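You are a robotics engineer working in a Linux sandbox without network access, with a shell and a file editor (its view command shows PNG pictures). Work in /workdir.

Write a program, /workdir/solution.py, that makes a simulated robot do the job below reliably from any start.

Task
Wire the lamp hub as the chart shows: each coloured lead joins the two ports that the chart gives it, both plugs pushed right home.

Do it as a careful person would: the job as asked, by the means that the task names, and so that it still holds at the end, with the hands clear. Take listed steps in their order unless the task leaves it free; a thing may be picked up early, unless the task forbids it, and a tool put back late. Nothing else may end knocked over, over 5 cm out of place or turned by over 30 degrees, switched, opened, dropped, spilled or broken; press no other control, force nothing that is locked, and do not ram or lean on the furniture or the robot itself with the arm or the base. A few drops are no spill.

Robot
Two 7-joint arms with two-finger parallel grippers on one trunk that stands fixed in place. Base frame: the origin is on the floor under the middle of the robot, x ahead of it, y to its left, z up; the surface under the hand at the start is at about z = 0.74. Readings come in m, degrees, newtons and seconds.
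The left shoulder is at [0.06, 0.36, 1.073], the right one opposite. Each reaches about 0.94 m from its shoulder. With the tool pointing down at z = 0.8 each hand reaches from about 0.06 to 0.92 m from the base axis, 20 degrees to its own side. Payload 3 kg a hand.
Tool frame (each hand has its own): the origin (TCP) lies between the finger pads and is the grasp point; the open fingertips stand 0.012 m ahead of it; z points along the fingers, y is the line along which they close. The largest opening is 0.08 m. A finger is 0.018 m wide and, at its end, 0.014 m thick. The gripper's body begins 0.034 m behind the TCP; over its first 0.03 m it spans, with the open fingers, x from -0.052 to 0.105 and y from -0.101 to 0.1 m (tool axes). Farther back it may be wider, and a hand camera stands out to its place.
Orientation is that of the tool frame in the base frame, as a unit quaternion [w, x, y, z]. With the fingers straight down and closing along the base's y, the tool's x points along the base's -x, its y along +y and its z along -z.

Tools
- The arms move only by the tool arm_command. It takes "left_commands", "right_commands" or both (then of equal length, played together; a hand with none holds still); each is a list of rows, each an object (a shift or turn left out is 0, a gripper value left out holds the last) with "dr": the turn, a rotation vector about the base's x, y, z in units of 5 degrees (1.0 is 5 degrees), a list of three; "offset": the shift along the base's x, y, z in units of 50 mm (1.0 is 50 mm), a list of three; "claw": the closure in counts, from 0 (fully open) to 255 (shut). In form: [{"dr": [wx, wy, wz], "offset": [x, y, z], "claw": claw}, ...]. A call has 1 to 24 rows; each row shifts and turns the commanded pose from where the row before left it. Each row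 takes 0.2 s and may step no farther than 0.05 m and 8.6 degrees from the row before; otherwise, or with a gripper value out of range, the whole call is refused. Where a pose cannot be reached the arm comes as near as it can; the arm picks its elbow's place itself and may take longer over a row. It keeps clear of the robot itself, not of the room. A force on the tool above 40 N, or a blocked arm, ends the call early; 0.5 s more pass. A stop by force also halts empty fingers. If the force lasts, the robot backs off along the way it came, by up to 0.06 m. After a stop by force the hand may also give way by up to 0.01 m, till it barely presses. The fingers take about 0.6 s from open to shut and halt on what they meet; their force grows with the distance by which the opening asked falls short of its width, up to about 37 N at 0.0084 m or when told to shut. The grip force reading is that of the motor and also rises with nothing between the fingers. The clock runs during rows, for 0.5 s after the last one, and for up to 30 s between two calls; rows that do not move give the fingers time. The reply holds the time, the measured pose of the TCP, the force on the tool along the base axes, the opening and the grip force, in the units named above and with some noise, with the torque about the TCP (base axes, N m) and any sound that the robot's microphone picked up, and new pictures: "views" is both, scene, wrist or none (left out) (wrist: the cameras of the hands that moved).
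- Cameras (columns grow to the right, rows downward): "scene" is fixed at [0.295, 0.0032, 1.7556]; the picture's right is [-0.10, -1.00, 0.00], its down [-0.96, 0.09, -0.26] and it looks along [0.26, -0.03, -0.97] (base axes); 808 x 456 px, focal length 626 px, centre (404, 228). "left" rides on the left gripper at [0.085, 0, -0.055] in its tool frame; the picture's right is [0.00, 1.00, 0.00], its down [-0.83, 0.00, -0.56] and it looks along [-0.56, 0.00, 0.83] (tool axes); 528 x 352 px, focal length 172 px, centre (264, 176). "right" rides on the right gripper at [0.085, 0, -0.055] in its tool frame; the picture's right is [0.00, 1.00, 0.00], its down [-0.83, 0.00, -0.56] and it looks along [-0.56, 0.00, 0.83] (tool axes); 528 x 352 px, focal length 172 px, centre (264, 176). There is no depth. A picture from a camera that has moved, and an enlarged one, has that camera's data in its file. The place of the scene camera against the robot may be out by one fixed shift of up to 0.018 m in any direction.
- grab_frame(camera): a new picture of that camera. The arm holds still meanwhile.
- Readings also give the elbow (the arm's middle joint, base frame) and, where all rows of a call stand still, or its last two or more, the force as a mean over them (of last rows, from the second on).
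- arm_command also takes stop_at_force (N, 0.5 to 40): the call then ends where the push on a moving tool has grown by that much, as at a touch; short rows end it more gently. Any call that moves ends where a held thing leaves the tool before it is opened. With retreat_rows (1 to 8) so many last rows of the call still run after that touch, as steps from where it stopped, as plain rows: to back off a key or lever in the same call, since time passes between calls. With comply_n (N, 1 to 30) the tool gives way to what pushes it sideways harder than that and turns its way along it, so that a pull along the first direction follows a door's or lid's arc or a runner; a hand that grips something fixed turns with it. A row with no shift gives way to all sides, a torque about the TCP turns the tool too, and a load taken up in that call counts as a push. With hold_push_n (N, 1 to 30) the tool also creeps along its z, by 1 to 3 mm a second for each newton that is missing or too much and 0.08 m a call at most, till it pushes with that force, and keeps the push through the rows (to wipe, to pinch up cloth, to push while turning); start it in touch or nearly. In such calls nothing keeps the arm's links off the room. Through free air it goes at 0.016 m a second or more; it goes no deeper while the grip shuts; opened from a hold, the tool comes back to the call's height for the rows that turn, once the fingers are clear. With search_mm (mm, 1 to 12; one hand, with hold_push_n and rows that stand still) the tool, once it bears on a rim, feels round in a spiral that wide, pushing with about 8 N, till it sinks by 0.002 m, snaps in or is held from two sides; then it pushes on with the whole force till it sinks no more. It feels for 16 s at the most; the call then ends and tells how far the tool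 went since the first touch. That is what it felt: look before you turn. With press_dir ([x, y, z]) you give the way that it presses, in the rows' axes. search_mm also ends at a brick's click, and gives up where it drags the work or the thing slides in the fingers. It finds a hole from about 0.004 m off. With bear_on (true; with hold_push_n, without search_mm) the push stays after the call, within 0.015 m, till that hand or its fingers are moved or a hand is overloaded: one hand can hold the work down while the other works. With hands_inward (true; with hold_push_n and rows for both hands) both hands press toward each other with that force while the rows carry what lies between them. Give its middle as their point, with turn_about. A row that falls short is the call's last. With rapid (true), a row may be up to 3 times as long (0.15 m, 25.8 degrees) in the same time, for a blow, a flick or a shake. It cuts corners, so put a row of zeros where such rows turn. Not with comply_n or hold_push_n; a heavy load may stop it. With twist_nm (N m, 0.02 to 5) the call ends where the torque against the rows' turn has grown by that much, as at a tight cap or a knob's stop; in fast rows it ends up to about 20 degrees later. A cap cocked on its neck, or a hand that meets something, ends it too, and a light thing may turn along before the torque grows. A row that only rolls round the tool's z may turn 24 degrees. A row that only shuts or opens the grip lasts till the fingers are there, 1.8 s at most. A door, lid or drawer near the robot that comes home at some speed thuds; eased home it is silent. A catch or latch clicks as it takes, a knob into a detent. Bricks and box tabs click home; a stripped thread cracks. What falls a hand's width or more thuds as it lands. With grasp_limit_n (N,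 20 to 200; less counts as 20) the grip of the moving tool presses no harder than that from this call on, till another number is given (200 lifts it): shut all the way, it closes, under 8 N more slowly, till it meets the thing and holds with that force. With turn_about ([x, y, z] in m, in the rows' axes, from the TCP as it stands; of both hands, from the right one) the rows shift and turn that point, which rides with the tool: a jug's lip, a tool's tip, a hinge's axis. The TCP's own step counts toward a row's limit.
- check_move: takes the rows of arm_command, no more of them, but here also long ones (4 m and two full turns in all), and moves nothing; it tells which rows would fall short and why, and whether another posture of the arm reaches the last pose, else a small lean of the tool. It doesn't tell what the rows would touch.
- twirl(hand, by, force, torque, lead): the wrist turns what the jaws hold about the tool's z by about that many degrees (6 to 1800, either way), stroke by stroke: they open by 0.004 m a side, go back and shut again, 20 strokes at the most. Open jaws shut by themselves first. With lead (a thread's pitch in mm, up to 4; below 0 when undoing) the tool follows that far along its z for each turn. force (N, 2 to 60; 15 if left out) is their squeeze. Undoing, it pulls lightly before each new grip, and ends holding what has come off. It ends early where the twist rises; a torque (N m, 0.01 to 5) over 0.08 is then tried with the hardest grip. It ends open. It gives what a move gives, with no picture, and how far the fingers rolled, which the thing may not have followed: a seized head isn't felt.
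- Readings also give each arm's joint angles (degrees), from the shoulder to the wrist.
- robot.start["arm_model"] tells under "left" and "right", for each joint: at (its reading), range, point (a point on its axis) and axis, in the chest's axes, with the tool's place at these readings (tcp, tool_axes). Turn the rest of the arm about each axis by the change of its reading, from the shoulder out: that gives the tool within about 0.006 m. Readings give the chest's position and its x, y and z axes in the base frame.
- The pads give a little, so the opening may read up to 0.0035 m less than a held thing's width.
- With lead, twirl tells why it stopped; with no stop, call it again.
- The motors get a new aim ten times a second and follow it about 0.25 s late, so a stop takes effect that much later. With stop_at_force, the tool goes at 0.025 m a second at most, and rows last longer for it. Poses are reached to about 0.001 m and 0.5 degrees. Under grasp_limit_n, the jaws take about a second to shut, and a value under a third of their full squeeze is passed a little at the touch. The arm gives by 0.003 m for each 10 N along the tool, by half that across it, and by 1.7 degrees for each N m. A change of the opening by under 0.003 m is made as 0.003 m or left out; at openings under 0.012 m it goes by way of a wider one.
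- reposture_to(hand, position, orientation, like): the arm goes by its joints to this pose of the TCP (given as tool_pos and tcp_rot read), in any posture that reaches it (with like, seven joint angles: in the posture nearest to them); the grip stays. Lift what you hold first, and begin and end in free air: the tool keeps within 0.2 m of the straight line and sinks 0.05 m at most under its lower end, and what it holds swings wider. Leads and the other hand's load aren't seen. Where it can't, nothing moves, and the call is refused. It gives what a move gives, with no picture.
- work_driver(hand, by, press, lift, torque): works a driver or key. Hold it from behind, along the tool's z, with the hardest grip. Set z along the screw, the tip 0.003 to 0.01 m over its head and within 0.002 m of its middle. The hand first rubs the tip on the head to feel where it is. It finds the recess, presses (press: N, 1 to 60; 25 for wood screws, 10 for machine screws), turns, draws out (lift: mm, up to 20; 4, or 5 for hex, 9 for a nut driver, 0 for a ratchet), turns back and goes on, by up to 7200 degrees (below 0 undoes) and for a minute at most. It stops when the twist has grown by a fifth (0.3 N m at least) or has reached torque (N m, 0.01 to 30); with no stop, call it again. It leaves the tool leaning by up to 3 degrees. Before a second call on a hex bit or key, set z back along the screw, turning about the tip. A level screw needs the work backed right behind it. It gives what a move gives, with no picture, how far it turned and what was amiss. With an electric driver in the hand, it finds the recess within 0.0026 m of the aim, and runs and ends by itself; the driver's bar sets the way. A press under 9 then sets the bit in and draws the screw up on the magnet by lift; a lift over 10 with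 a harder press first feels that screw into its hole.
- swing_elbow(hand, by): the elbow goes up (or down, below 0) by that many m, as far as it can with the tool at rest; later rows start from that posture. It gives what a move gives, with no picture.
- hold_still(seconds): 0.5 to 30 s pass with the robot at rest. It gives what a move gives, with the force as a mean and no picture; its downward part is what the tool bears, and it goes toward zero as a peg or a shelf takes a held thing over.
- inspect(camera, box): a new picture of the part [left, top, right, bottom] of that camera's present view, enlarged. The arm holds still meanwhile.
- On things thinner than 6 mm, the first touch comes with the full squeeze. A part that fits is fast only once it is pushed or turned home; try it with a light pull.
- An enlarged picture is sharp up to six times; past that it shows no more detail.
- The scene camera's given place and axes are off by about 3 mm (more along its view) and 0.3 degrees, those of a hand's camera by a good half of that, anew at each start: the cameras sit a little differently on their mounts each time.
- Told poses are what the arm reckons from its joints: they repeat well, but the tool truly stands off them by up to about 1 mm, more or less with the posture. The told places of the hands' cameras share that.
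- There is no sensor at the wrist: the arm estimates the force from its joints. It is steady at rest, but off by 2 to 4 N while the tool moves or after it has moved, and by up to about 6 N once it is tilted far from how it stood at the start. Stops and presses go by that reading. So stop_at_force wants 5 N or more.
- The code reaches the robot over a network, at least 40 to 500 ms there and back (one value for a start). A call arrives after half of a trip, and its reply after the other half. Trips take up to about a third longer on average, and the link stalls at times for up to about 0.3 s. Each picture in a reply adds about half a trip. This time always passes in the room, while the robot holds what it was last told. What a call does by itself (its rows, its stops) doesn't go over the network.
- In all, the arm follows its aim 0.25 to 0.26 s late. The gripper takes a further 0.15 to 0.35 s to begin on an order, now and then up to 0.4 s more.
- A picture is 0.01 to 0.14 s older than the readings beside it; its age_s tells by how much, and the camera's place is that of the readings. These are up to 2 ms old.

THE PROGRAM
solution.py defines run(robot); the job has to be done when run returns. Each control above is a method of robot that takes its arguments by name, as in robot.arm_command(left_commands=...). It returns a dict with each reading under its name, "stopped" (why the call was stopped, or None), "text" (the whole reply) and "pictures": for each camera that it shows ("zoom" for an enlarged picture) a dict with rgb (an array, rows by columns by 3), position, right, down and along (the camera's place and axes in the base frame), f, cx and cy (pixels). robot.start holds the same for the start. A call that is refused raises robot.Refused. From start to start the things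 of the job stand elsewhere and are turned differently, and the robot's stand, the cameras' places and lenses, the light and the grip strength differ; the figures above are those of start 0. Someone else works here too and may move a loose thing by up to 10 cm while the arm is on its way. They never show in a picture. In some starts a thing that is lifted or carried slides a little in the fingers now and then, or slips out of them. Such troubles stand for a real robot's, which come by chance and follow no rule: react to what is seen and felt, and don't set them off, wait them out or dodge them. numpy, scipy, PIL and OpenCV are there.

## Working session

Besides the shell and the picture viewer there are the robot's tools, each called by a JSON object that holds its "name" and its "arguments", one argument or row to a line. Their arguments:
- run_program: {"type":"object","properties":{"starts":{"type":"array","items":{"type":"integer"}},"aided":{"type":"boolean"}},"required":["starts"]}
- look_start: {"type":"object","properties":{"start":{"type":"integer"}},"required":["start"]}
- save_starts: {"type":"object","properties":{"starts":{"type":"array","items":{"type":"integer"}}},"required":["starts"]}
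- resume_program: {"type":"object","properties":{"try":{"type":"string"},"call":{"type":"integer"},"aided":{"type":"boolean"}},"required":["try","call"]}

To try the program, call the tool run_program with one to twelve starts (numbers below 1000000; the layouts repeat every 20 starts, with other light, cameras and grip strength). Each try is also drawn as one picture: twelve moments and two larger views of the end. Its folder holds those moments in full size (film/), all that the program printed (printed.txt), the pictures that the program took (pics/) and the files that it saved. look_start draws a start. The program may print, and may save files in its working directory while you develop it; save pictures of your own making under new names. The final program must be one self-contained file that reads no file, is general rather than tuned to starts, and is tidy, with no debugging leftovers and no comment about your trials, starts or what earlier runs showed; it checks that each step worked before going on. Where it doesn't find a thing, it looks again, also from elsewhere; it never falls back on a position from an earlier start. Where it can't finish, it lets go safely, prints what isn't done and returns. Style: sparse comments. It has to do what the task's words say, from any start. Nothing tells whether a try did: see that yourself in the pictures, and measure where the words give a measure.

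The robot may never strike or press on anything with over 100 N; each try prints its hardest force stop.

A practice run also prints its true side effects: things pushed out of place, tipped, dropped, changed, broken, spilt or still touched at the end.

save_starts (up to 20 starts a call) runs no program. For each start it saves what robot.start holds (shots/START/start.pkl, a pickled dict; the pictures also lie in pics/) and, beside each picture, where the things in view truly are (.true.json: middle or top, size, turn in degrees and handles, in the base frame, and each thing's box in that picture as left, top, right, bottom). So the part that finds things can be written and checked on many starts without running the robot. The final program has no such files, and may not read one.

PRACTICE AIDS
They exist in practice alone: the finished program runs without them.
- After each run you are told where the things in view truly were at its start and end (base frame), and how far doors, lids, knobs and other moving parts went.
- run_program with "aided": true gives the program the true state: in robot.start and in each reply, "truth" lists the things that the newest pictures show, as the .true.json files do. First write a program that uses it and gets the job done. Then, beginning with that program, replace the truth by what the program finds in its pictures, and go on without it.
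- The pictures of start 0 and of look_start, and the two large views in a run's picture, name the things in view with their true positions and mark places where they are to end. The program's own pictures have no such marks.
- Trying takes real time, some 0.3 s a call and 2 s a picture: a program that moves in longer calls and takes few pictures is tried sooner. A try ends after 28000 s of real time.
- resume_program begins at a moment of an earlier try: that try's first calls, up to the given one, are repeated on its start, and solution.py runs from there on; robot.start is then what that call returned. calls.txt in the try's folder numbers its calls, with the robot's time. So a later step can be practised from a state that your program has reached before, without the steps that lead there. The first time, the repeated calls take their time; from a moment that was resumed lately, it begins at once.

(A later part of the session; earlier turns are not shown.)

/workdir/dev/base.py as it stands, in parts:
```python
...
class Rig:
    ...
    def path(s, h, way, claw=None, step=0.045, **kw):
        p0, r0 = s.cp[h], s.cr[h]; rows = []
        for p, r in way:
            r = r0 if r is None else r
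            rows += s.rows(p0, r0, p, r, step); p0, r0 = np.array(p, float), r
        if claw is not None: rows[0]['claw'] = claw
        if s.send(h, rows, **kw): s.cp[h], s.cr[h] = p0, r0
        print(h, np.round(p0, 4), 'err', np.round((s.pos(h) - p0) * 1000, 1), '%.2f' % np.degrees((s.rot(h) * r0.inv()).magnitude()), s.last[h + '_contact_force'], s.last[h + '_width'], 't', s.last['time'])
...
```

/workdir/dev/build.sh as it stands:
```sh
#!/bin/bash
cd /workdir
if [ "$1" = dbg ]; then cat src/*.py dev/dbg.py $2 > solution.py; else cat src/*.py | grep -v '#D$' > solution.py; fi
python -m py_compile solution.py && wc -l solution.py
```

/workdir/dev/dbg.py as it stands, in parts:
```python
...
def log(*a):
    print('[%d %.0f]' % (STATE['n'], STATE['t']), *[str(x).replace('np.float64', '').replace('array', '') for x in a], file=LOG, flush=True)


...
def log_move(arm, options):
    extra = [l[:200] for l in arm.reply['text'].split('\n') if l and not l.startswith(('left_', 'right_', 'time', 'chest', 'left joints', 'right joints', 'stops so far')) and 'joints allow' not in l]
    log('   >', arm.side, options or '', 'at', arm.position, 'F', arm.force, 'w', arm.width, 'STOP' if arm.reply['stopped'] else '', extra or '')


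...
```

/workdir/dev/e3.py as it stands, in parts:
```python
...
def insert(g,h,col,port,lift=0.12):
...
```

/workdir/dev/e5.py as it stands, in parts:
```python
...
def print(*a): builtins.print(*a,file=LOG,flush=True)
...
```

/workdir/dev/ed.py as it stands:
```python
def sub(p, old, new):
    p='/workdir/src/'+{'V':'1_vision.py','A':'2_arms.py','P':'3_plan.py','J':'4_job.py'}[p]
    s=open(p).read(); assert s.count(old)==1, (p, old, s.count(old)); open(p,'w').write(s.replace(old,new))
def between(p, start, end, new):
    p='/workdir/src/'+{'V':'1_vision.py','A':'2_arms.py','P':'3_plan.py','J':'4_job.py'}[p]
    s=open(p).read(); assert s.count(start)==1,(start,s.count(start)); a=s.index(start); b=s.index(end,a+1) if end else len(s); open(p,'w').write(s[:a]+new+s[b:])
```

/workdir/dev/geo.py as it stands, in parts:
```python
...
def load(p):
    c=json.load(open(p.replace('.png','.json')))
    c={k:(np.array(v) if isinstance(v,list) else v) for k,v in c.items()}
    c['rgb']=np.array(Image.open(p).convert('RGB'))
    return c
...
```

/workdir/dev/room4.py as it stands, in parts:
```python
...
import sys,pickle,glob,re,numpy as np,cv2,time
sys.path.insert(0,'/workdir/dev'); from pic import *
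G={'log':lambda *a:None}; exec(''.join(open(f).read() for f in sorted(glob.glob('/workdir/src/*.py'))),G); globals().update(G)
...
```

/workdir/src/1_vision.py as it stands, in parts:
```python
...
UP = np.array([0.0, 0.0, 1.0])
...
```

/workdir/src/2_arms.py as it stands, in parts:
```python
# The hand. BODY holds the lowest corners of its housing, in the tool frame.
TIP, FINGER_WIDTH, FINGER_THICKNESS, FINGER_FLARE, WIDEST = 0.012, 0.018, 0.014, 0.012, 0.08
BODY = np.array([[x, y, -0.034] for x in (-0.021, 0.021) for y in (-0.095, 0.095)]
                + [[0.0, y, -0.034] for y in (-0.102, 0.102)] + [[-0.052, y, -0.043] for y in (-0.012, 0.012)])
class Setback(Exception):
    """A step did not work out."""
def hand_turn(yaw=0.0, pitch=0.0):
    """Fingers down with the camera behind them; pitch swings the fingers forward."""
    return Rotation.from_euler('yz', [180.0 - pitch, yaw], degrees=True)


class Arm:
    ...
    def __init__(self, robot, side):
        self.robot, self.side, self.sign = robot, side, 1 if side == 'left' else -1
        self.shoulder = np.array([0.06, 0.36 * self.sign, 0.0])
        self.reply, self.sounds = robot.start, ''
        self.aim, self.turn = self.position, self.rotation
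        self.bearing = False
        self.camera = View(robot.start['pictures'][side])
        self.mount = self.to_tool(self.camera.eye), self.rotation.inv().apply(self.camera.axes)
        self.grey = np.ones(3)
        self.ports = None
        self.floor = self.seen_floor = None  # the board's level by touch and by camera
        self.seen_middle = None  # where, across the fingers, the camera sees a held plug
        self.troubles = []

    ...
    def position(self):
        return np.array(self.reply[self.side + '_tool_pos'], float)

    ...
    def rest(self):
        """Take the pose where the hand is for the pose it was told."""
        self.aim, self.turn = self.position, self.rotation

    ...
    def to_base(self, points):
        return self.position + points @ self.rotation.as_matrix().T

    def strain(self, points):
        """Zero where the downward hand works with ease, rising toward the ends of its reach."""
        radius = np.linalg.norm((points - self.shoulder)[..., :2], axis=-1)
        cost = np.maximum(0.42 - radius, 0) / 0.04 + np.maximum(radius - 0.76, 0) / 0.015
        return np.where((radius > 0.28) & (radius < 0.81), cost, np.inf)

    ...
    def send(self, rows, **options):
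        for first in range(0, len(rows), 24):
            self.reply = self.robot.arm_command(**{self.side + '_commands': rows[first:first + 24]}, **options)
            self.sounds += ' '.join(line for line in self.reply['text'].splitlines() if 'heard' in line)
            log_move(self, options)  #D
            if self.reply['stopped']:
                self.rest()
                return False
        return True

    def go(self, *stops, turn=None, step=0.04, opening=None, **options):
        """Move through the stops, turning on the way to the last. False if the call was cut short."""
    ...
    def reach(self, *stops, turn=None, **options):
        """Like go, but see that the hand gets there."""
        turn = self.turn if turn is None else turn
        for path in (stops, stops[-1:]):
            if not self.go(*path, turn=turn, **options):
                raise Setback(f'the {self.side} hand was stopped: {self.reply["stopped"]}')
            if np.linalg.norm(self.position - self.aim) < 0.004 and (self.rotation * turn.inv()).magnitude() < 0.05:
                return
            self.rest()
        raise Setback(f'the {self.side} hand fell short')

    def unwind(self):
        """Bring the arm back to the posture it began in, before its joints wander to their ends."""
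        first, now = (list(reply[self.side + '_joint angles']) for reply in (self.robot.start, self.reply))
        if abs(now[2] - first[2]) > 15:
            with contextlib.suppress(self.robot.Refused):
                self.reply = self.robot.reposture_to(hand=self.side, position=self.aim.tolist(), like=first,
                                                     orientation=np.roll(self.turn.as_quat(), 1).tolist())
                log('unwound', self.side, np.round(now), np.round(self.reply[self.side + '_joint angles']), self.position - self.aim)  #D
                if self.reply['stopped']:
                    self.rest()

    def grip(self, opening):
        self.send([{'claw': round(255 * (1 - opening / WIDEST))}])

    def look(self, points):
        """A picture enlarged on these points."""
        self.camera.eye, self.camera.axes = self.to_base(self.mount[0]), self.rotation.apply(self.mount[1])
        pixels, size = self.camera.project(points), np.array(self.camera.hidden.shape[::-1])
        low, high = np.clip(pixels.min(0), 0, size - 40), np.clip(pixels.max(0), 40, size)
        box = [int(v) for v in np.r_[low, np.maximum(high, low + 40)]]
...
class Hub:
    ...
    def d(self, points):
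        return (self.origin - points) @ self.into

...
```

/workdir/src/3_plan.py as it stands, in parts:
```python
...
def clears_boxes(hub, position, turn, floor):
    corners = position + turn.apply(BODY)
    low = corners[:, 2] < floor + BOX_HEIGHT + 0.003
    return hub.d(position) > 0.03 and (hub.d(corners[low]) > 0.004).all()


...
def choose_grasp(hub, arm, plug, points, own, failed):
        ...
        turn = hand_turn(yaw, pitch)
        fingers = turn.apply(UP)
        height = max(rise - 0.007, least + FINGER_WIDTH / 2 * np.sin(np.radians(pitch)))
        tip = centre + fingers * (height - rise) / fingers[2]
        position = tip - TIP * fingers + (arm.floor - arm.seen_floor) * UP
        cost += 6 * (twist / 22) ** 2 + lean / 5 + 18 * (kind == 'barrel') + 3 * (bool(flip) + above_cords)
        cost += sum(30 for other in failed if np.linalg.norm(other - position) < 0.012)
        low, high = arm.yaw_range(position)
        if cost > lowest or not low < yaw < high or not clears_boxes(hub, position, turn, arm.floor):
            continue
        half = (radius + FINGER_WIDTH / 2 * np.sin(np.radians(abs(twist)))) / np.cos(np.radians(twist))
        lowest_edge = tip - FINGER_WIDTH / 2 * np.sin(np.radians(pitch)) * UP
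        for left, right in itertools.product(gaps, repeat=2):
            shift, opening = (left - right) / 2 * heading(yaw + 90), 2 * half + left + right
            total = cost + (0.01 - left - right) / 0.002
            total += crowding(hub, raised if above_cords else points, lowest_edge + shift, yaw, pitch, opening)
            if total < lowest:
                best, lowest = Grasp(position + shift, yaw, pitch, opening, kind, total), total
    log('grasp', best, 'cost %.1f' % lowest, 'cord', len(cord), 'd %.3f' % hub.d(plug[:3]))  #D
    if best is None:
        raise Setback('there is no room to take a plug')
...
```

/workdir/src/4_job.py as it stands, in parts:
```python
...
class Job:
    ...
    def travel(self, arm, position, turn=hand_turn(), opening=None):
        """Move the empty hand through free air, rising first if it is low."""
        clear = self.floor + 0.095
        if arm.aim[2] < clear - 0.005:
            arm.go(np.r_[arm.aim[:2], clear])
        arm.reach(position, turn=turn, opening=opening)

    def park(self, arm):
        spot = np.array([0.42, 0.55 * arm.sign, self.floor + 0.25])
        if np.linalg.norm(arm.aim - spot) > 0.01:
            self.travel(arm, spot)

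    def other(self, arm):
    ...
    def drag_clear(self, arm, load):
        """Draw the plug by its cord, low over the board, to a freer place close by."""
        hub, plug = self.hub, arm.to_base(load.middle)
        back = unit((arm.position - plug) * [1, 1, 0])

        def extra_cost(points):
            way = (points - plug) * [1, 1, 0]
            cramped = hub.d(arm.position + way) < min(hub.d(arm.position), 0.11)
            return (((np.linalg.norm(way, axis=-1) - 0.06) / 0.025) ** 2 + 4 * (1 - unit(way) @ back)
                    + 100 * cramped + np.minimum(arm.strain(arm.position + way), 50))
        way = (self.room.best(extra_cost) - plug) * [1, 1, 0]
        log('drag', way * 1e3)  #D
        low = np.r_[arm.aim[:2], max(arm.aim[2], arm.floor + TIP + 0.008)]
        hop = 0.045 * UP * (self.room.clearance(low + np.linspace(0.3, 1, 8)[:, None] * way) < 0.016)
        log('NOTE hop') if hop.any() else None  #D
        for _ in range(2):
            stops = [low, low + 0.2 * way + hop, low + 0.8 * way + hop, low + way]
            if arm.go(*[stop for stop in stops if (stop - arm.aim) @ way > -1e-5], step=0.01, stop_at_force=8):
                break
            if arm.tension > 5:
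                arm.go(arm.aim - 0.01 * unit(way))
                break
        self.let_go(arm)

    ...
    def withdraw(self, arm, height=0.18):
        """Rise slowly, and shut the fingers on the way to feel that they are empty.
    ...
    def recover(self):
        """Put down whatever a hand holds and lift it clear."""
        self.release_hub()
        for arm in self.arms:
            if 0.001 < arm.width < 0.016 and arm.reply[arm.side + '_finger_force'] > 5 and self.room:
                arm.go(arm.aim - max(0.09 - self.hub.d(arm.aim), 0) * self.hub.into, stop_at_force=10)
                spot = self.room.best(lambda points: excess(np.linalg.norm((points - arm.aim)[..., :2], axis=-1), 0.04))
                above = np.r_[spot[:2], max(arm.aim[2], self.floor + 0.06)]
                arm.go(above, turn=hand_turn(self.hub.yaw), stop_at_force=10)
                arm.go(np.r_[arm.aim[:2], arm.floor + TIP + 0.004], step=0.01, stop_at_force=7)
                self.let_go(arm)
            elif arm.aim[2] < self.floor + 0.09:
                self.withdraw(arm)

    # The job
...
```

{"name": "resume_program", "arguments": {
  "try": "019_start209",
  "call": 736
}}

```text
start 209: the program ran to its end; ended at 1198 s after 2 calls; force stops 0; side effects: hub yellow lead is still touched; hub orange lead is still touched; picture: runs/020_start209/film.png
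truly, at the start (base frame, m): yellow lead middle [0.39, 0.004, 0.752]; yellow jack plug middle [0.516, 0.028, 0.755], turned -90.0 degrees; yellow jack plug middle [0.517, -0.02, 0.755], turned -90.0 degrees; blue lead middle [0.389, 0.444, 0.752]; blue jack plug middle [0.515, 0.468, 0.755], turned -90.0 degrees; blue jack plug middle [0.515, 0.42, 0.755], turned -90.0 degrees; purple lead middle [0.391, -0.216, 0.752]; purple jack plug middle [0.517, -0.192, 0.755], turned -90.0 degrees; purple jack plug middle [0.517, -0.24, 0.755], turned -90.0 degrees; green lead middle [0.39, 0.224, 0.752]; green jack plug middle [0.515, 0.248, 0.755], turned -90.0 degrees; green jack plug middle [0.516, 0.2, 0.755], turned -90.0 degrees; orange lead middle [0.389, 0.334, 0.752]; orange jack plug middle [0.515, 0.358, 0.755], turned -90.0 degrees; orange jack plug middle [0.515, 0.31, 0.755], turned -90.0 degrees; white lead middle [0.391, -0.106, 0.752]
truly, at the end (base frame, m): yellow lead middle [0.456, 0.315, 0.787]; yellow jack plug middle [0.565, 0.375, 0.786], turned 91.0 degrees; yellow jack plug middle [0.567, 0.265, 0.786], turned -90.0 degrees; blue lead middle [0.389, 0.444, 0.752]; blue jack plug middle [0.516, 0.469, 0.755], turned -90.0 degrees; blue jack plug middle [0.515, 0.42, 0.755], turned -90.0 degrees; purple lead middle [0.392, -0.216, 0.752]; purple jack plug middle [0.519, -0.191, 0.755], turned -90.0 degrees; purple jack plug middle [0.519, -0.24, 0.755], turned -89.0 degrees; green lead middle [0.472, 0.032, 0.777]; green jack plug middle [0.568, -0.085, 0.786], turned -90.0 degrees; green jack plug middle [0.566, 0.145, 0.786], turned -89.0 degrees; orange lead middle [0.431, 0.218, 0.786]; orange jack plug middle [0.567, 0.105, 0.786],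 turned -90.0 degrees; orange jack plug middle [0.515, 0.296, 0.756], turned 80.0 degrees; white lead middle [0.406, 0.034, 0.757]
orque: [-0.03, 0.09, 0.1]
left_width: 0.0029
left_finger_force: 31.3
left_joint angles: [0.5, 16.0, 2.8, 163.2, -41.4, 1.2, 88.7]
left_elbow: [0.2261, 0.3549, 1.3538]
right_tool_pos: [0.4196, -0.55, 0.9999]
right_tcp_rot: [0.0, 0.001, 1.0, 0.001]
right_contact_force: [-0.5, 0.4, -0.8]
right_mean force: [-0.58, 0.46, -0.93]
right_ft_torque: [0.21, 0.03, 0.12]
right_width: 0.0
right_finger_force: 24.4
right_joint angles: [-58.9, -21.8, 31.2, 149.8, 14.6, 50.1, -38.9]
right_elbow: [0.0701, -0.2941, 1.393]
left joints allow a turn about the tool's z of: [320.0, -110.0]
chest position: [-0.0, 0.0001, 1.073]
chest axes: [[1.0, 0.0, 0.0], [0.0, 1.0, 0.0], [0.0, 0.0, 1.0]]
left [0.376, 0.283, 0.7641] [-0.001, -0.376, 0.927, 0.0] [0.5, 16.0, 2.8, 163.2, -41.4, 1.2, 88.7] [0.2261, 0.3549, 1.3538] [1.8, -0.2, -0.1] 0.0029
right [0.4196, -0.55, 0.9999] [0.0, 0.001, 1.0, 0.001] [-58.9, -21.8, 31.2, 149.8, 14.6, 50.1, -38.9] [0.0701, -0.2941, 1.393] [-0.5, 0.4, -0.8] 0.0
time: 1197.8
left_tool_pos: [0.3765, 0.2832, 0.7933]
left_tcp_rot: [-0.001, -0.376, 0.927, 0.0]
left_contact_force: [2.5, -0.9, -1.8]
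left_ft_torque: [0.13, 0.05, 0.08]
left_width: 0.0029
left_finger_force: 30.9
left_joint angles: [-14.3, 8.5, 20.4, 166.5, -27.5, 6.4, 77.4]
left_elbow: [0.1859, 0.3629, 1.3739]
right_tool_pos: [0.4197, -0.55, 0.9998]
right_tcp_rot: [0.0, 0.001, 1.0, 0.001]
right_contact_force: [-0.9, -0.4, -0.4]
right_ft_torque: [0.24, 0.01, 0.09]
right_width: 0.0
right_finger_force: 24.3
right_joint angles: [-58.9, -21.8, 31.2, 149.8, 14.6, 50.1, -38.9]
right_elbow: [0.0701, -0.2941, 1.393]
left joints allow a turn about the tool's z of: [320.0, -110.0]
chest position: [0.0001, 0.0001, 1.073]
chest axes: [[1.0, 0.0, -0.0001], [0.0, 1.0, 0.0], [0.0001, 0.0, 1.0]]
every row is in reach
{'at': [3.93, -17.97, 6.25, 133.3, 2.11, 64.57, 8.93], 'range': [[-164.0, 164.0], [-99.0, 99.0], [-164.0, 164.0], [6.0, 174.0], [-164.0, 164.0], [-33.0, 179.0], [-209.0, 119.0]], 'point': [[0.06, 0.36, 0.0], [0.06, 0.36, 0.0], [-0.0372, 0.3667, 0.3006], [0.04, 0.3524, 0.3259], [0.417, 0.2898, 0.2355], [0.417, 0.2898, 0.2355], [0.504, 0.2761, 0.1285]], 'axis': [[0.0, 0.0, -1.0], [0.0686, 0.9976, 0.0], [0.3077, -0.0211, -0.9512], [0.1715, 0.9846, 0.0336], [-0.8922, 0.1407, 0.4292], [0.156, 0.9878, 0.0003], [-0.0002, -0.0003, 1.0]], 'slides': [False, False, False, False, False, False, False], 'tcp': [0.504, 0.2761, 0.0285], 'tool_axes': [[-1.0, 0.0007, -0.0002], [0.0007, 1.0, 0.0003], [0.0002, 0.0003, -1.0]]}
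```

```bash
cd /workdir; cat > dev/x209.py <<'EOF'
import numpy as np
from scipy.spatial.transform import Rotation
def run(robot):
    s=robot.start
    def show(tag,r):
        print(tag, r['left_tool_pos'], r['left_tcp_rot'], r['left_joint angles'], r['left_contact_force'], r['left_width'], r['stopped'])
        print('   ', [l for l in r['text'].splitlines() if not l.startswith(('left_','right_','chest','time'))])
    show('start', s)
    r=robot.arm_command(left_commands=[{'offset':[0,0,0.3]}]*2, stop_at_force=7)
    show('up', r)
    r=robot.check_move(left_commands=[{'offset':[0,0,0.5]}]*4)
    print(r['text'])
    r=robot.check_move(left_commands=[{'offset':[0.5,0,0.5]}]*4)
    print(r['text'])
    r=robot.arm_command(left_commands=[{'offset':[0.4,0,0.4]}]*3, stop_at_force=7)
    show('out', r)
EOF
cp dev/x209.py solution.py
```

```text
(no output)
```

{"name": "resume_program", "arguments": {
  "try": "019_start209",
  "call": 746
}}

```text
start 209: the program ran to its end; ended at 1212 s after 4 calls; force stops 0; side effects: none; picture: runs/021_start209/film.png
truly, at the start (base frame, m): yellow lead middle [0.39, 0.004, 0.752]; yellow jack plug middle [0.516, 0.028, 0.755], turned -90.0 degrees; yellow jack plug middle [0.517, -0.02, 0.755], turned -90.0 degrees; blue lead middle [0.389, 0.444, 0.752]; blue jack plug middle [0.515, 0.468, 0.755], turned -90.0 degrees; blue jack plug middle [0.515, 0.42, 0.755], turned -90.0 degrees; purple lead middle [0.391, -0.216, 0.752]; purple jack plug middle [0.517, -0.192, 0.755], turned -90.0 degrees; purple jack plug middle [0.517, -0.24, 0.755], turned -90.0 degrees; green lead middle [0.39, 0.224, 0.752]; green jack plug middle [0.515, 0.248, 0.755], turned -90.0 degrees; green jack plug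 middle [0.516, 0.2, 0.755], turned -90.0 degrees; orange lead middle [0.389, 0.334, 0.752]; orange jack plug middle [0.515, 0.358, 0.755], turned -90.0 degrees; orange jack plug middle [0.515, 0.31, 0.755], turned -90.0 degrees; white lead middle [0.391, -0.106, 0.752]
truly, at the end (base frame, m): yellow lead middle [0.455, 0.32, 0.775]; yellow jack plug middle [0.565, 0.375, 0.786], turned 91.0 degrees; yellow jack plug middle [0.567, 0.265, 0.786], turned -90.0 degrees; blue lead middle [0.389, 0.444, 0.752]; blue jack plug middle [0.516, 0.469, 0.755], turned -90.0 degrees; blue jack plug middle [0.515, 0.42, 0.755], turned -90.0 degrees; purple lead middle [0.392, -0.216, 0.752]; purple jack plug middle [0.519, -0.191, 0.755], turned -90.0 degrees; purple jack plug middle [0.519, -0.24, 0.755], turned -89.0 degrees; green lead middle [0.472, 0.032, 0.777]; green jack plug middle [0.568, -0.085, 0.786], turned -90.0 degrees; green jack plug middle [0.566, 0.145, 0.786], turned -89.0 degrees; orange lead middle [0.409, 0.181, 0.779]; orange jack plug middle [0.567, 0.105, 0.786], turned -90.0 degrees; orange jack plug middle [0.445, 0.314, 0.756], turned 138.0 degrees; white lead middle [0.406, 0.034, 0.757]
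start [0.3191, 0.2479, 0.7981] [0.0, -0.372, 0.928, 0.001] [-18.5, 3.7, 32.1, 173.7, -31.5, 3.8, 88.7] [1.5, -2.1, -0.2] 0.0 None
    ['left hand out of reach, approached as far as the arm can: row 1 (row 1: joint 4 at its end (1 is at the shoulder); short by 0.039 m and 6.0 degrees)', "left joints allow a turn about the tool's z of: [0.0, -30.0]"]
up [0.3192, 0.2479, 0.7981] [0.0, -0.372, 0.928, 0.001] [-18.5, 3.7, 32.1, 173.7, -31.5, 3.8, 88.7] [1.5, -2.1, -0.1] 0.0 None
    ['left hand out of reach, approached as far as the arm can: row 1 (row 1: joint 4 at its end (1 is at the shoulder); short by 0.015 m and 0.0 degrees)', "left joints allow a turn about the tool's z of: [0.0, -30.0]"]
left hand would fall short: row 1, 2, 3, 4 (row 1: joint 4 at its end (1 is at the shoulder); short by 0.025 m and 0.0 degrees; another posture of the arm reaches the last pose)
left hand would fall short: row 1, 2, 3, 4 (row 1: joint 4 at its end (1 is at the shoulder); short by 0.035 m and 0.0 degrees; another posture of the arm reaches the last pose)
out [0.3191, 0.2479, 0.7981] [0.0, -0.372, 0.928, 0.001] [-18.5, 3.7, 32.1, 173.7, -31.5, 3.8, 88.7] [1.5, -2.0, 0.0] 0.0 None
    ["left hand out of reach, approached as far as the arm can: row 1 (row 1: the arm would meet the robot's body; short by 0.027 m and 0.0 degrees)", "left joints allow a turn about the tool's z of: [0.0, -30.0]"]
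```

```bash
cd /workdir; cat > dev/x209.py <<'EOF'
import numpy as np
from scipy.spatial.transform import Rotation
def run(robot):
    s=robot.start
    def show(tag,r):
        print(tag, r['left_tool_pos'], r['left_tcp_rot'], r['left_joint angles'], r['left_contact_force'], r['left_width'], r['stopped'])
        print('   ', [l for l in r['text'].splitlines() if not l.startswith(('left_','right_','chest','time','left joints'))])
    show('start', s)
    for o in ([0.46,-0.2,0],[0.1,-0.04,0],[0.5,0,0],[0,-0.5,0],[0.46,-0.2,0.15],[0,0,-0.1]):
        print(o, robot.check_move(left_commands=[{'offset':o}]*3)['text'])
    p=np.array(s['left_tool_pos'])
    try:
        r=robot.reposture_to(hand='left', position=[0.42,0.25,0.95], orientation=[0,0,1,0], like=[11.5,6.9,5.5,105.8,-0.7,67.3,17.3])
        show('rep', r)
    except robot.Refused as e:
        print('refused', e)
EOF
cp dev/x209.py solution.py
```

```text
(no output)
```

{"name": "resume_program", "arguments": {
  "try": "019_start209",
  "call": 746
}}

```text
start 209: the program ran to its end; ended at 1214 s after 7 calls; force stops 0; side effects: none; picture: runs/022_start209/film.png
truly, at the start (base frame, m): yellow lead middle [0.39, 0.004, 0.752]; yellow jack plug middle [0.516, 0.028, 0.755], turned -90.0 degrees; yellow jack plug middle [0.517, -0.02, 0.755], turned -90.0 degrees; blue lead middle [0.389, 0.444, 0.752]; blue jack plug middle [0.515, 0.468, 0.755], turned -90.0 degrees; blue jack plug middle [0.515, 0.42, 0.755], turned -90.0 degrees; purple lead middle [0.391, -0.216, 0.752]; purple jack plug middle [0.517, -0.192, 0.755], turned -90.0 degrees; purple jack plug middle [0.517, -0.24, 0.755], turned -90.0 degrees; green lead middle [0.39, 0.224, 0.752]; green jack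 plug middle [0.515, 0.248, 0.755], turned -90.0 degrees; green jack plug middle [0.516, 0.2, 0.755], turned -90.0 degrees; orange lead middle [0.389, 0.334, 0.752]; orange jack plug middle [0.515, 0.358, 0.755], turned -90.0 degrees; orange jack plug middle [0.515, 0.31, 0.755], turned -90.0 degrees; white lead middle [0.391, -0.106, 0.752]
truly, at the end (base frame, m): yellow lead middle [0.455, 0.32, 0.775]; yellow jack plug middle [0.565, 0.375, 0.786], turned 91.0 degrees; yellow jack plug middle [0.567, 0.265, 0.786], turned -90.0 degrees; blue lead middle [0.389, 0.444, 0.752]; blue jack plug middle [0.516, 0.469, 0.755], turned -90.0 degrees; blue jack plug middle [0.515, 0.42, 0.755], turned -90.0 degrees; purple lead middle [0.392, -0.216, 0.752]; purple jack plug middle [0.519, -0.191, 0.755], turned -90.0 degrees; purple jack plug middle [0.519, -0.24, 0.755], turned -89.0 degrees; green lead middle [0.472, 0.032, 0.777]; green jack plug middle [0.568, -0.085, 0.786], turned -90.0 degrees; green jack plug middle [0.566, 0.145, 0.786], turned -89.0 degrees; orange lead middle [0.409, 0.181, 0.779]; orange jack plug middle [0.567, 0.105, 0.786], turned -90.0 degrees; orange jack plug middle [0.445, 0.314, 0.756], turned 138.0 degrees; white lead middle [0.406, 0.034, 0.757]
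start [0.3191, 0.2479, 0.7981] [0.0, -0.372, 0.928, 0.001] [-18.5, 3.7, 32.1, 173.7, -31.5, 3.8, 88.7] [1.5, -2.1, -0.2] 0.0 None
    ['left hand out of reach, approached as far as the arm can: row 1 (row 1: joint 4 at its end (1 is at the shoulder); short by 0.039 m and 6.0 degrees)']
[0.46, -0.2, 0] every row is in reach
[0.1, -0.04, 0] every row is in reach
[0.5, 0, 0] every row is in reach
[0, -0.5, 0] every row is in reach
[0.46, -0.2, 0.15] every row is in reach
[0, 0, -0.1] every row is in reach
rep [0.42, 0.2499, 0.9502] [-0.001, -0.001, 1.0, 0.002] [-31.5, -27.7, 52.1, 156.8, 30.6, 45.5, -5.4] [0.8, -0.9, -0.7] 0.0 None
    []
```

```bash
cd /workdir; cat dev/dbg.py | head -70; grep -h -i -c "short" runs/01[5-8]_*/log.txt | tr '\n' ' '; grep -i "short" runs/01[5-8]_*/log.txt | cut -c1-260 | head -40
```

```text
import pickle, traceback
np.set_printoptions(precision=4, suppress=True, linewidth=200)
LOG = open('log.txt', 'w')
STATE = {'n': 0, 't': 0.0}
TIME_CAP = 2600


class TimeUp(Exception):
    pass


def log(*a):
    print('[%d %.0f]' % (STATE['n'], STATE['t']), *[str(x).replace('np.float64', '').replace('array', '') for x in a], file=LOG, flush=True)


def keep(tag, **data):
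    pickle.dump(data, open('k%04d_%s.pkl' % (STATE['n'], tag), 'wb'))


def log_plugs(job, views):
    keep('state', ports=[a.ports for a in job.arms], hub=job.hub.ports, floor=job.floor, filled=job.filled, grey=[a.grey for a in job.arms],
         arms=[(a.floor, a.seen_floor, a.seen_middle) for a in job.arms], takes=job.takes, snapped=job.snapped)


def log_move(arm, options):
    extra = [l[:200] for l in arm.reply['text'].split('\n') if l and not l.startswith(('left_', 'right_', 'time', 'chest', 'left joints', 'right joints', 'stops so far')) and 'joints allow' not in l]
    log('   >', arm.side, options or '', 'at', arm.position, 'F', arm.force, 'w', arm.width, 'STOP' if arm.reply['stopped'] else '', extra or '')


class Spy:
    def __init__(self, robot):
        self._r, self.start, self.Refused = robot, robot.start, robot.Refused

    def __getattr__(self, name):
        def call(**kw):
            if STATE['t'] > TIME_CAP:
                raise TimeUp()
            reply = getattr(self._r, name)(**kw)
            STATE['n'] += 1
            STATE['t'] = reply.get('time', STATE['t'])
            return reply
        return call


_run = run


def run(robot):
    try:
        _run(robot)
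    except TimeUp:
        log('TIME UP')
    except Exception:
        log('CRASH', traceback.format_exc())
        raise
0 0 0 0 0 0 0 0 0 0 0 0 0 0 0 0 0 3 0 0 0 0 0 0 0 0 0 0 0 0 0 0 0 0 0 0 runs/016_start168/log.txt:[316 526]    > right {'stop_at_force': 9} at [0.6145 0.2266 0.8341] F [0.8 0.4 0.3] w 0.0  ['right hand out of reach, approached as far as the arm can: row 1 (row 1: the arm is stretched; short by 0.02 m and 0.0 degrees)']
runs/016_start168/log.txt:[317 528]    > right {'stop_at_force': 9} at [0.6142 0.2251 0.8223] F [ 0.7 -0.4 -1.6] w 0.0  ['right hand out of reach, approached as far as the arm can: row 1 (row 1: the arm is stretched; short by 0.024 m and 0.0 degrees)']
runs/016_start168/log.txt:[317 528] SETBACK the right hand fell short
```

```bash
cd /workdir/dev; cat > /tmp/e.py <<'EOF'
import sys; sys.path.insert(0,'/workdir/dev')
from ed import *
sub('A', """TIP, FINGER_WIDTH, FINGER_THICKNESS, FINGER_FLARE, WIDEST = 0.012, 0.018, 0.014, 0.012, 0.08
""", """TIP, FINGER_WIDTH, FINGER_THICKNESS, FINGER_FLARE, WIDEST, WRIST = 0.012, 0.018, 0.014, 0.012, 0.08, 0.2
""")
sub('A', """        self.bearing = False
        self.camera""", """        self.bearing = self.cramped = False
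        self.camera""")
sub('A', """        return np.where((radius > 0.28) & (radius < 0.81), cost, np.inf)""",
"""        return np.where((radius > 0.31) & (radius < 0.81), cost, np.inf)""")
sub('A', """            log_move(self, options)  #D
            if self.reply['stopped']:
                self.rest()
""", """            log_move(self, options)  #D
            short = 'out of reach' in self.reply['text']
            self.cramped |= short
            if short or self.reply['stopped']:
                self.rest()
""")
between('A', """        for path in (stops, stops[-1:]):
            if not self.go(""", "    def grip(", '''        for path in (stops, stops[-1:]):
            self.go(*path, turn=turn, **options)
            if self.reply['stopped']:
                raise Setback(f'the {self.side} hand was stopped: {self.reply["stopped"]}')
            if np.linalg.norm(self.position - stops[-1]) < 0.004 and (self.rotation * turn.inv()).magnitude() < 0.05:
                return
            self.rest()
        raise Setback(f'the {self.side} hand fell short')

    def reposture(self, position, turn):
        """Go there by the joints, into a posture like the one that the arm began in."""
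        with contextlib.suppress(self.robot.Refused):
            self.reply = self.robot.reposture_to(hand=self.side, position=position.tolist(),
                                                 orientation=np.roll(turn.as_quat(), 1).tolist(),
                                                 like=list(self.robot.start[self.side + '_joint angles']))
            self.aim, self.turn, self.cramped = position, turn, False
            log('repostured', self.side, np.round(self.reply[self.side + '_joint angles']), self.position - self.aim)  #D
            if self.reply['stopped']:
                self.rest()

    def unwind(self):
        """Keep the joints from wandering to their ends."""
        first, now = (reply[self.side + '_joint angles'][2] for reply in (self.robot.start, self.reply))
        if abs(now - first) > 15:
            self.reposture(self.aim, self.turn)

''')
sub('P', """        if cost > lowest or not low < yaw < high or not clears_boxes(hub, position, turn, arm.floor):
            continue
""", """        if cost > lowest or not low < yaw < high or not clears_boxes(hub, position, turn, arm.floor):
            continue
        if np.isinf(arm.strain(position - WRIST * fingers)):
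            continue
""")
sub('J', """    def park(self, arm):
        spot = np.array([0.42, 0.55 * arm.sign, self.floor + 0.25])
        if np.linalg.norm(arm.aim - spot) > 0.01:
            self.travel(arm, spot)
""", """    def parking(self, arm):
        return np.array([0.42, 0.55 * arm.sign, self.floor + 0.25])

    def park(self, arm):
        if np.linalg.norm(arm.aim - self.parking(arm)) > 0.01:
            self.travel(arm, self.parking(arm))
""")
sub('J', """        hub, plug = self.hub, arm.to_base(load.middle)
        back""", """        hub, plug, wrist = self.hub, arm.to_base(load.middle), arm.to_base(-WRIST * UP)
        back""")
sub('J', """                    + 100 * cramped + np.minimum(arm.strain(arm.position + way), 50))""",
"""                    + 100 * near_hub + np.minimum(arm.strain(wrist + way), 200))""")
sub('J', "            cramped = hub.d(arm.position + way)", "            near_hub = hub.d(arm.position + way)")
sub('J', """            elif arm.aim[2] < self.floor + 0.09:
                self.withdraw(arm)
""", """            elif arm.aim[2] < self.floor + 0.09 or arm.cramped:
                self.withdraw(arm)
            if arm.cramped:
                arm.reposture(self.parking(arm), hand_turn())
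""")
sub('J', '"""Put down whatever a hand holds and lift it clear."""', '"""Put down whatever a hand holds, lift it clear, and free an arm whose joints are at their ends."""')
EOF
python /tmp/e.py; cd /workdir; dev/build.sh; cat >> solution.py <<'EOF'


def run(robot):
    job = Job(robot)
    arm = job.arms[0]
    try:
        job.travel(arm, np.array([0.4, 0.3, 1.0]))
    except Setback as e:
        print(e, arm.cramped, arm.position)
    job.recover()
    print(arm.cramped, arm.position, arm.reply['left_joint angles'], arm.reply['stopped'])
    job.travel(arm, np.array([0.4, 0.3, 1.0]))
    print(arm.cramped, arm.position, arm.reply['left_joint angles'])
EOF
sed -i "s/self.camera = View(robot.start\['pictures'\]\[side\])/self.camera = View(robot.grab_frame(camera=side)['pictures'][side])/" solution.py; grep -n "grab_frame" solution.py
```

```text
1465 solution.py
493:        self.camera = View(robot.grab_frame(camera=side)['pictures'][side])
```

{"name": "resume_program", "arguments": {
  "try": "019_start209",
  "call": 746
}}

```text
start 209: the program ran to its end; ended at 1229 s after 19 calls; force stops 0; side effects: none; picture: runs/023_start209/film.png
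truly, at the start (base frame, m): yellow lead middle [0.39, 0.004, 0.752]; yellow jack plug middle [0.516, 0.028, 0.755], turned -90.0 degrees; yellow jack plug middle [0.517, -0.02, 0.755], turned -90.0 degrees; blue lead middle [0.389, 0.444, 0.752]; blue jack plug middle [0.515, 0.468, 0.755], turned -90.0 degrees; blue jack plug middle [0.515, 0.42, 0.755], turned -90.0 degrees; purple lead middle [0.391, -0.216, 0.752]; purple jack plug middle [0.517, -0.192, 0.755], turned -90.0 degrees; purple jack plug middle [0.517, -0.24, 0.755], turned -90.0 degrees; green lead middle [0.39, 0.224, 0.752]; green jack plug middle [0.515, 0.248, 0.755], turned -90.0 degrees; green jack plug middle [0.516, 0.2, 0.755], turned -90.0 degrees; orange lead middle [0.389, 0.334, 0.752]; orange jack plug middle [0.515, 0.358, 0.755], turned -90.0 degrees; orange jack plug middle [0.515, 0.31, 0.755], turned -90.0 degrees; white lead middle [0.391, -0.106, 0.752]
truly, at the end (base frame, m): yellow lead middle [0.455, 0.32, 0.775]; yellow jack plug middle [0.565, 0.375, 0.786], turned 91.0 degrees; yellow jack plug middle [0.567, 0.265, 0.786], turned -90.0 degrees; blue lead middle [0.389, 0.444, 0.752]; blue jack plug middle [0.516, 0.469, 0.755], turned -90.0 degrees; blue jack plug middle [0.515, 0.42, 0.755], turned -90.0 degrees; purple lead middle [0.392, -0.216, 0.752]; purple jack plug middle [0.519, -0.191, 0.755], turned -90.0 degrees; purple jack plug middle [0.519, -0.24, 0.755], turned -89.0 degrees; green lead middle [0.472, 0.032, 0.777]; green jack plug middle [0.568, -0.085, 0.786], turned -90.0 degrees; green jack plug middle [0.566, 0.145, 0.786], turned -89.0 degrees; orange lead middle [0.409, 0.181, 0.779]; orange jack plug middle [0.567, 0.105, 0.786], turned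 -90.0 degrees; orange jack plug middle [0.445, 0.314, 0.756], turned 138.0 degrees; white lead middle [0.406, 0.034, 0.757]
the left hand fell short True [0.3192 0.2479 0.7981]
False [0.4206 0.5496 1.0003] [31.2, -34.4, -58.0, 148.1, -34.9, 57.2, -1.0] None
False [0.3996 0.3001 0.9998] [42.1, -36.2, -33.2, 159.4, -23.8, 54.6, 28.7]
```

```bash
cd /workdir; sed -i 's/^TIME_CAP = 2600/TIME_CAP = 3200/' dev/dbg.py; dev/build.sh dbg; rm -rf old/src_run024; cp -r src old/src_run024
```

```text
1559 solution.py
```

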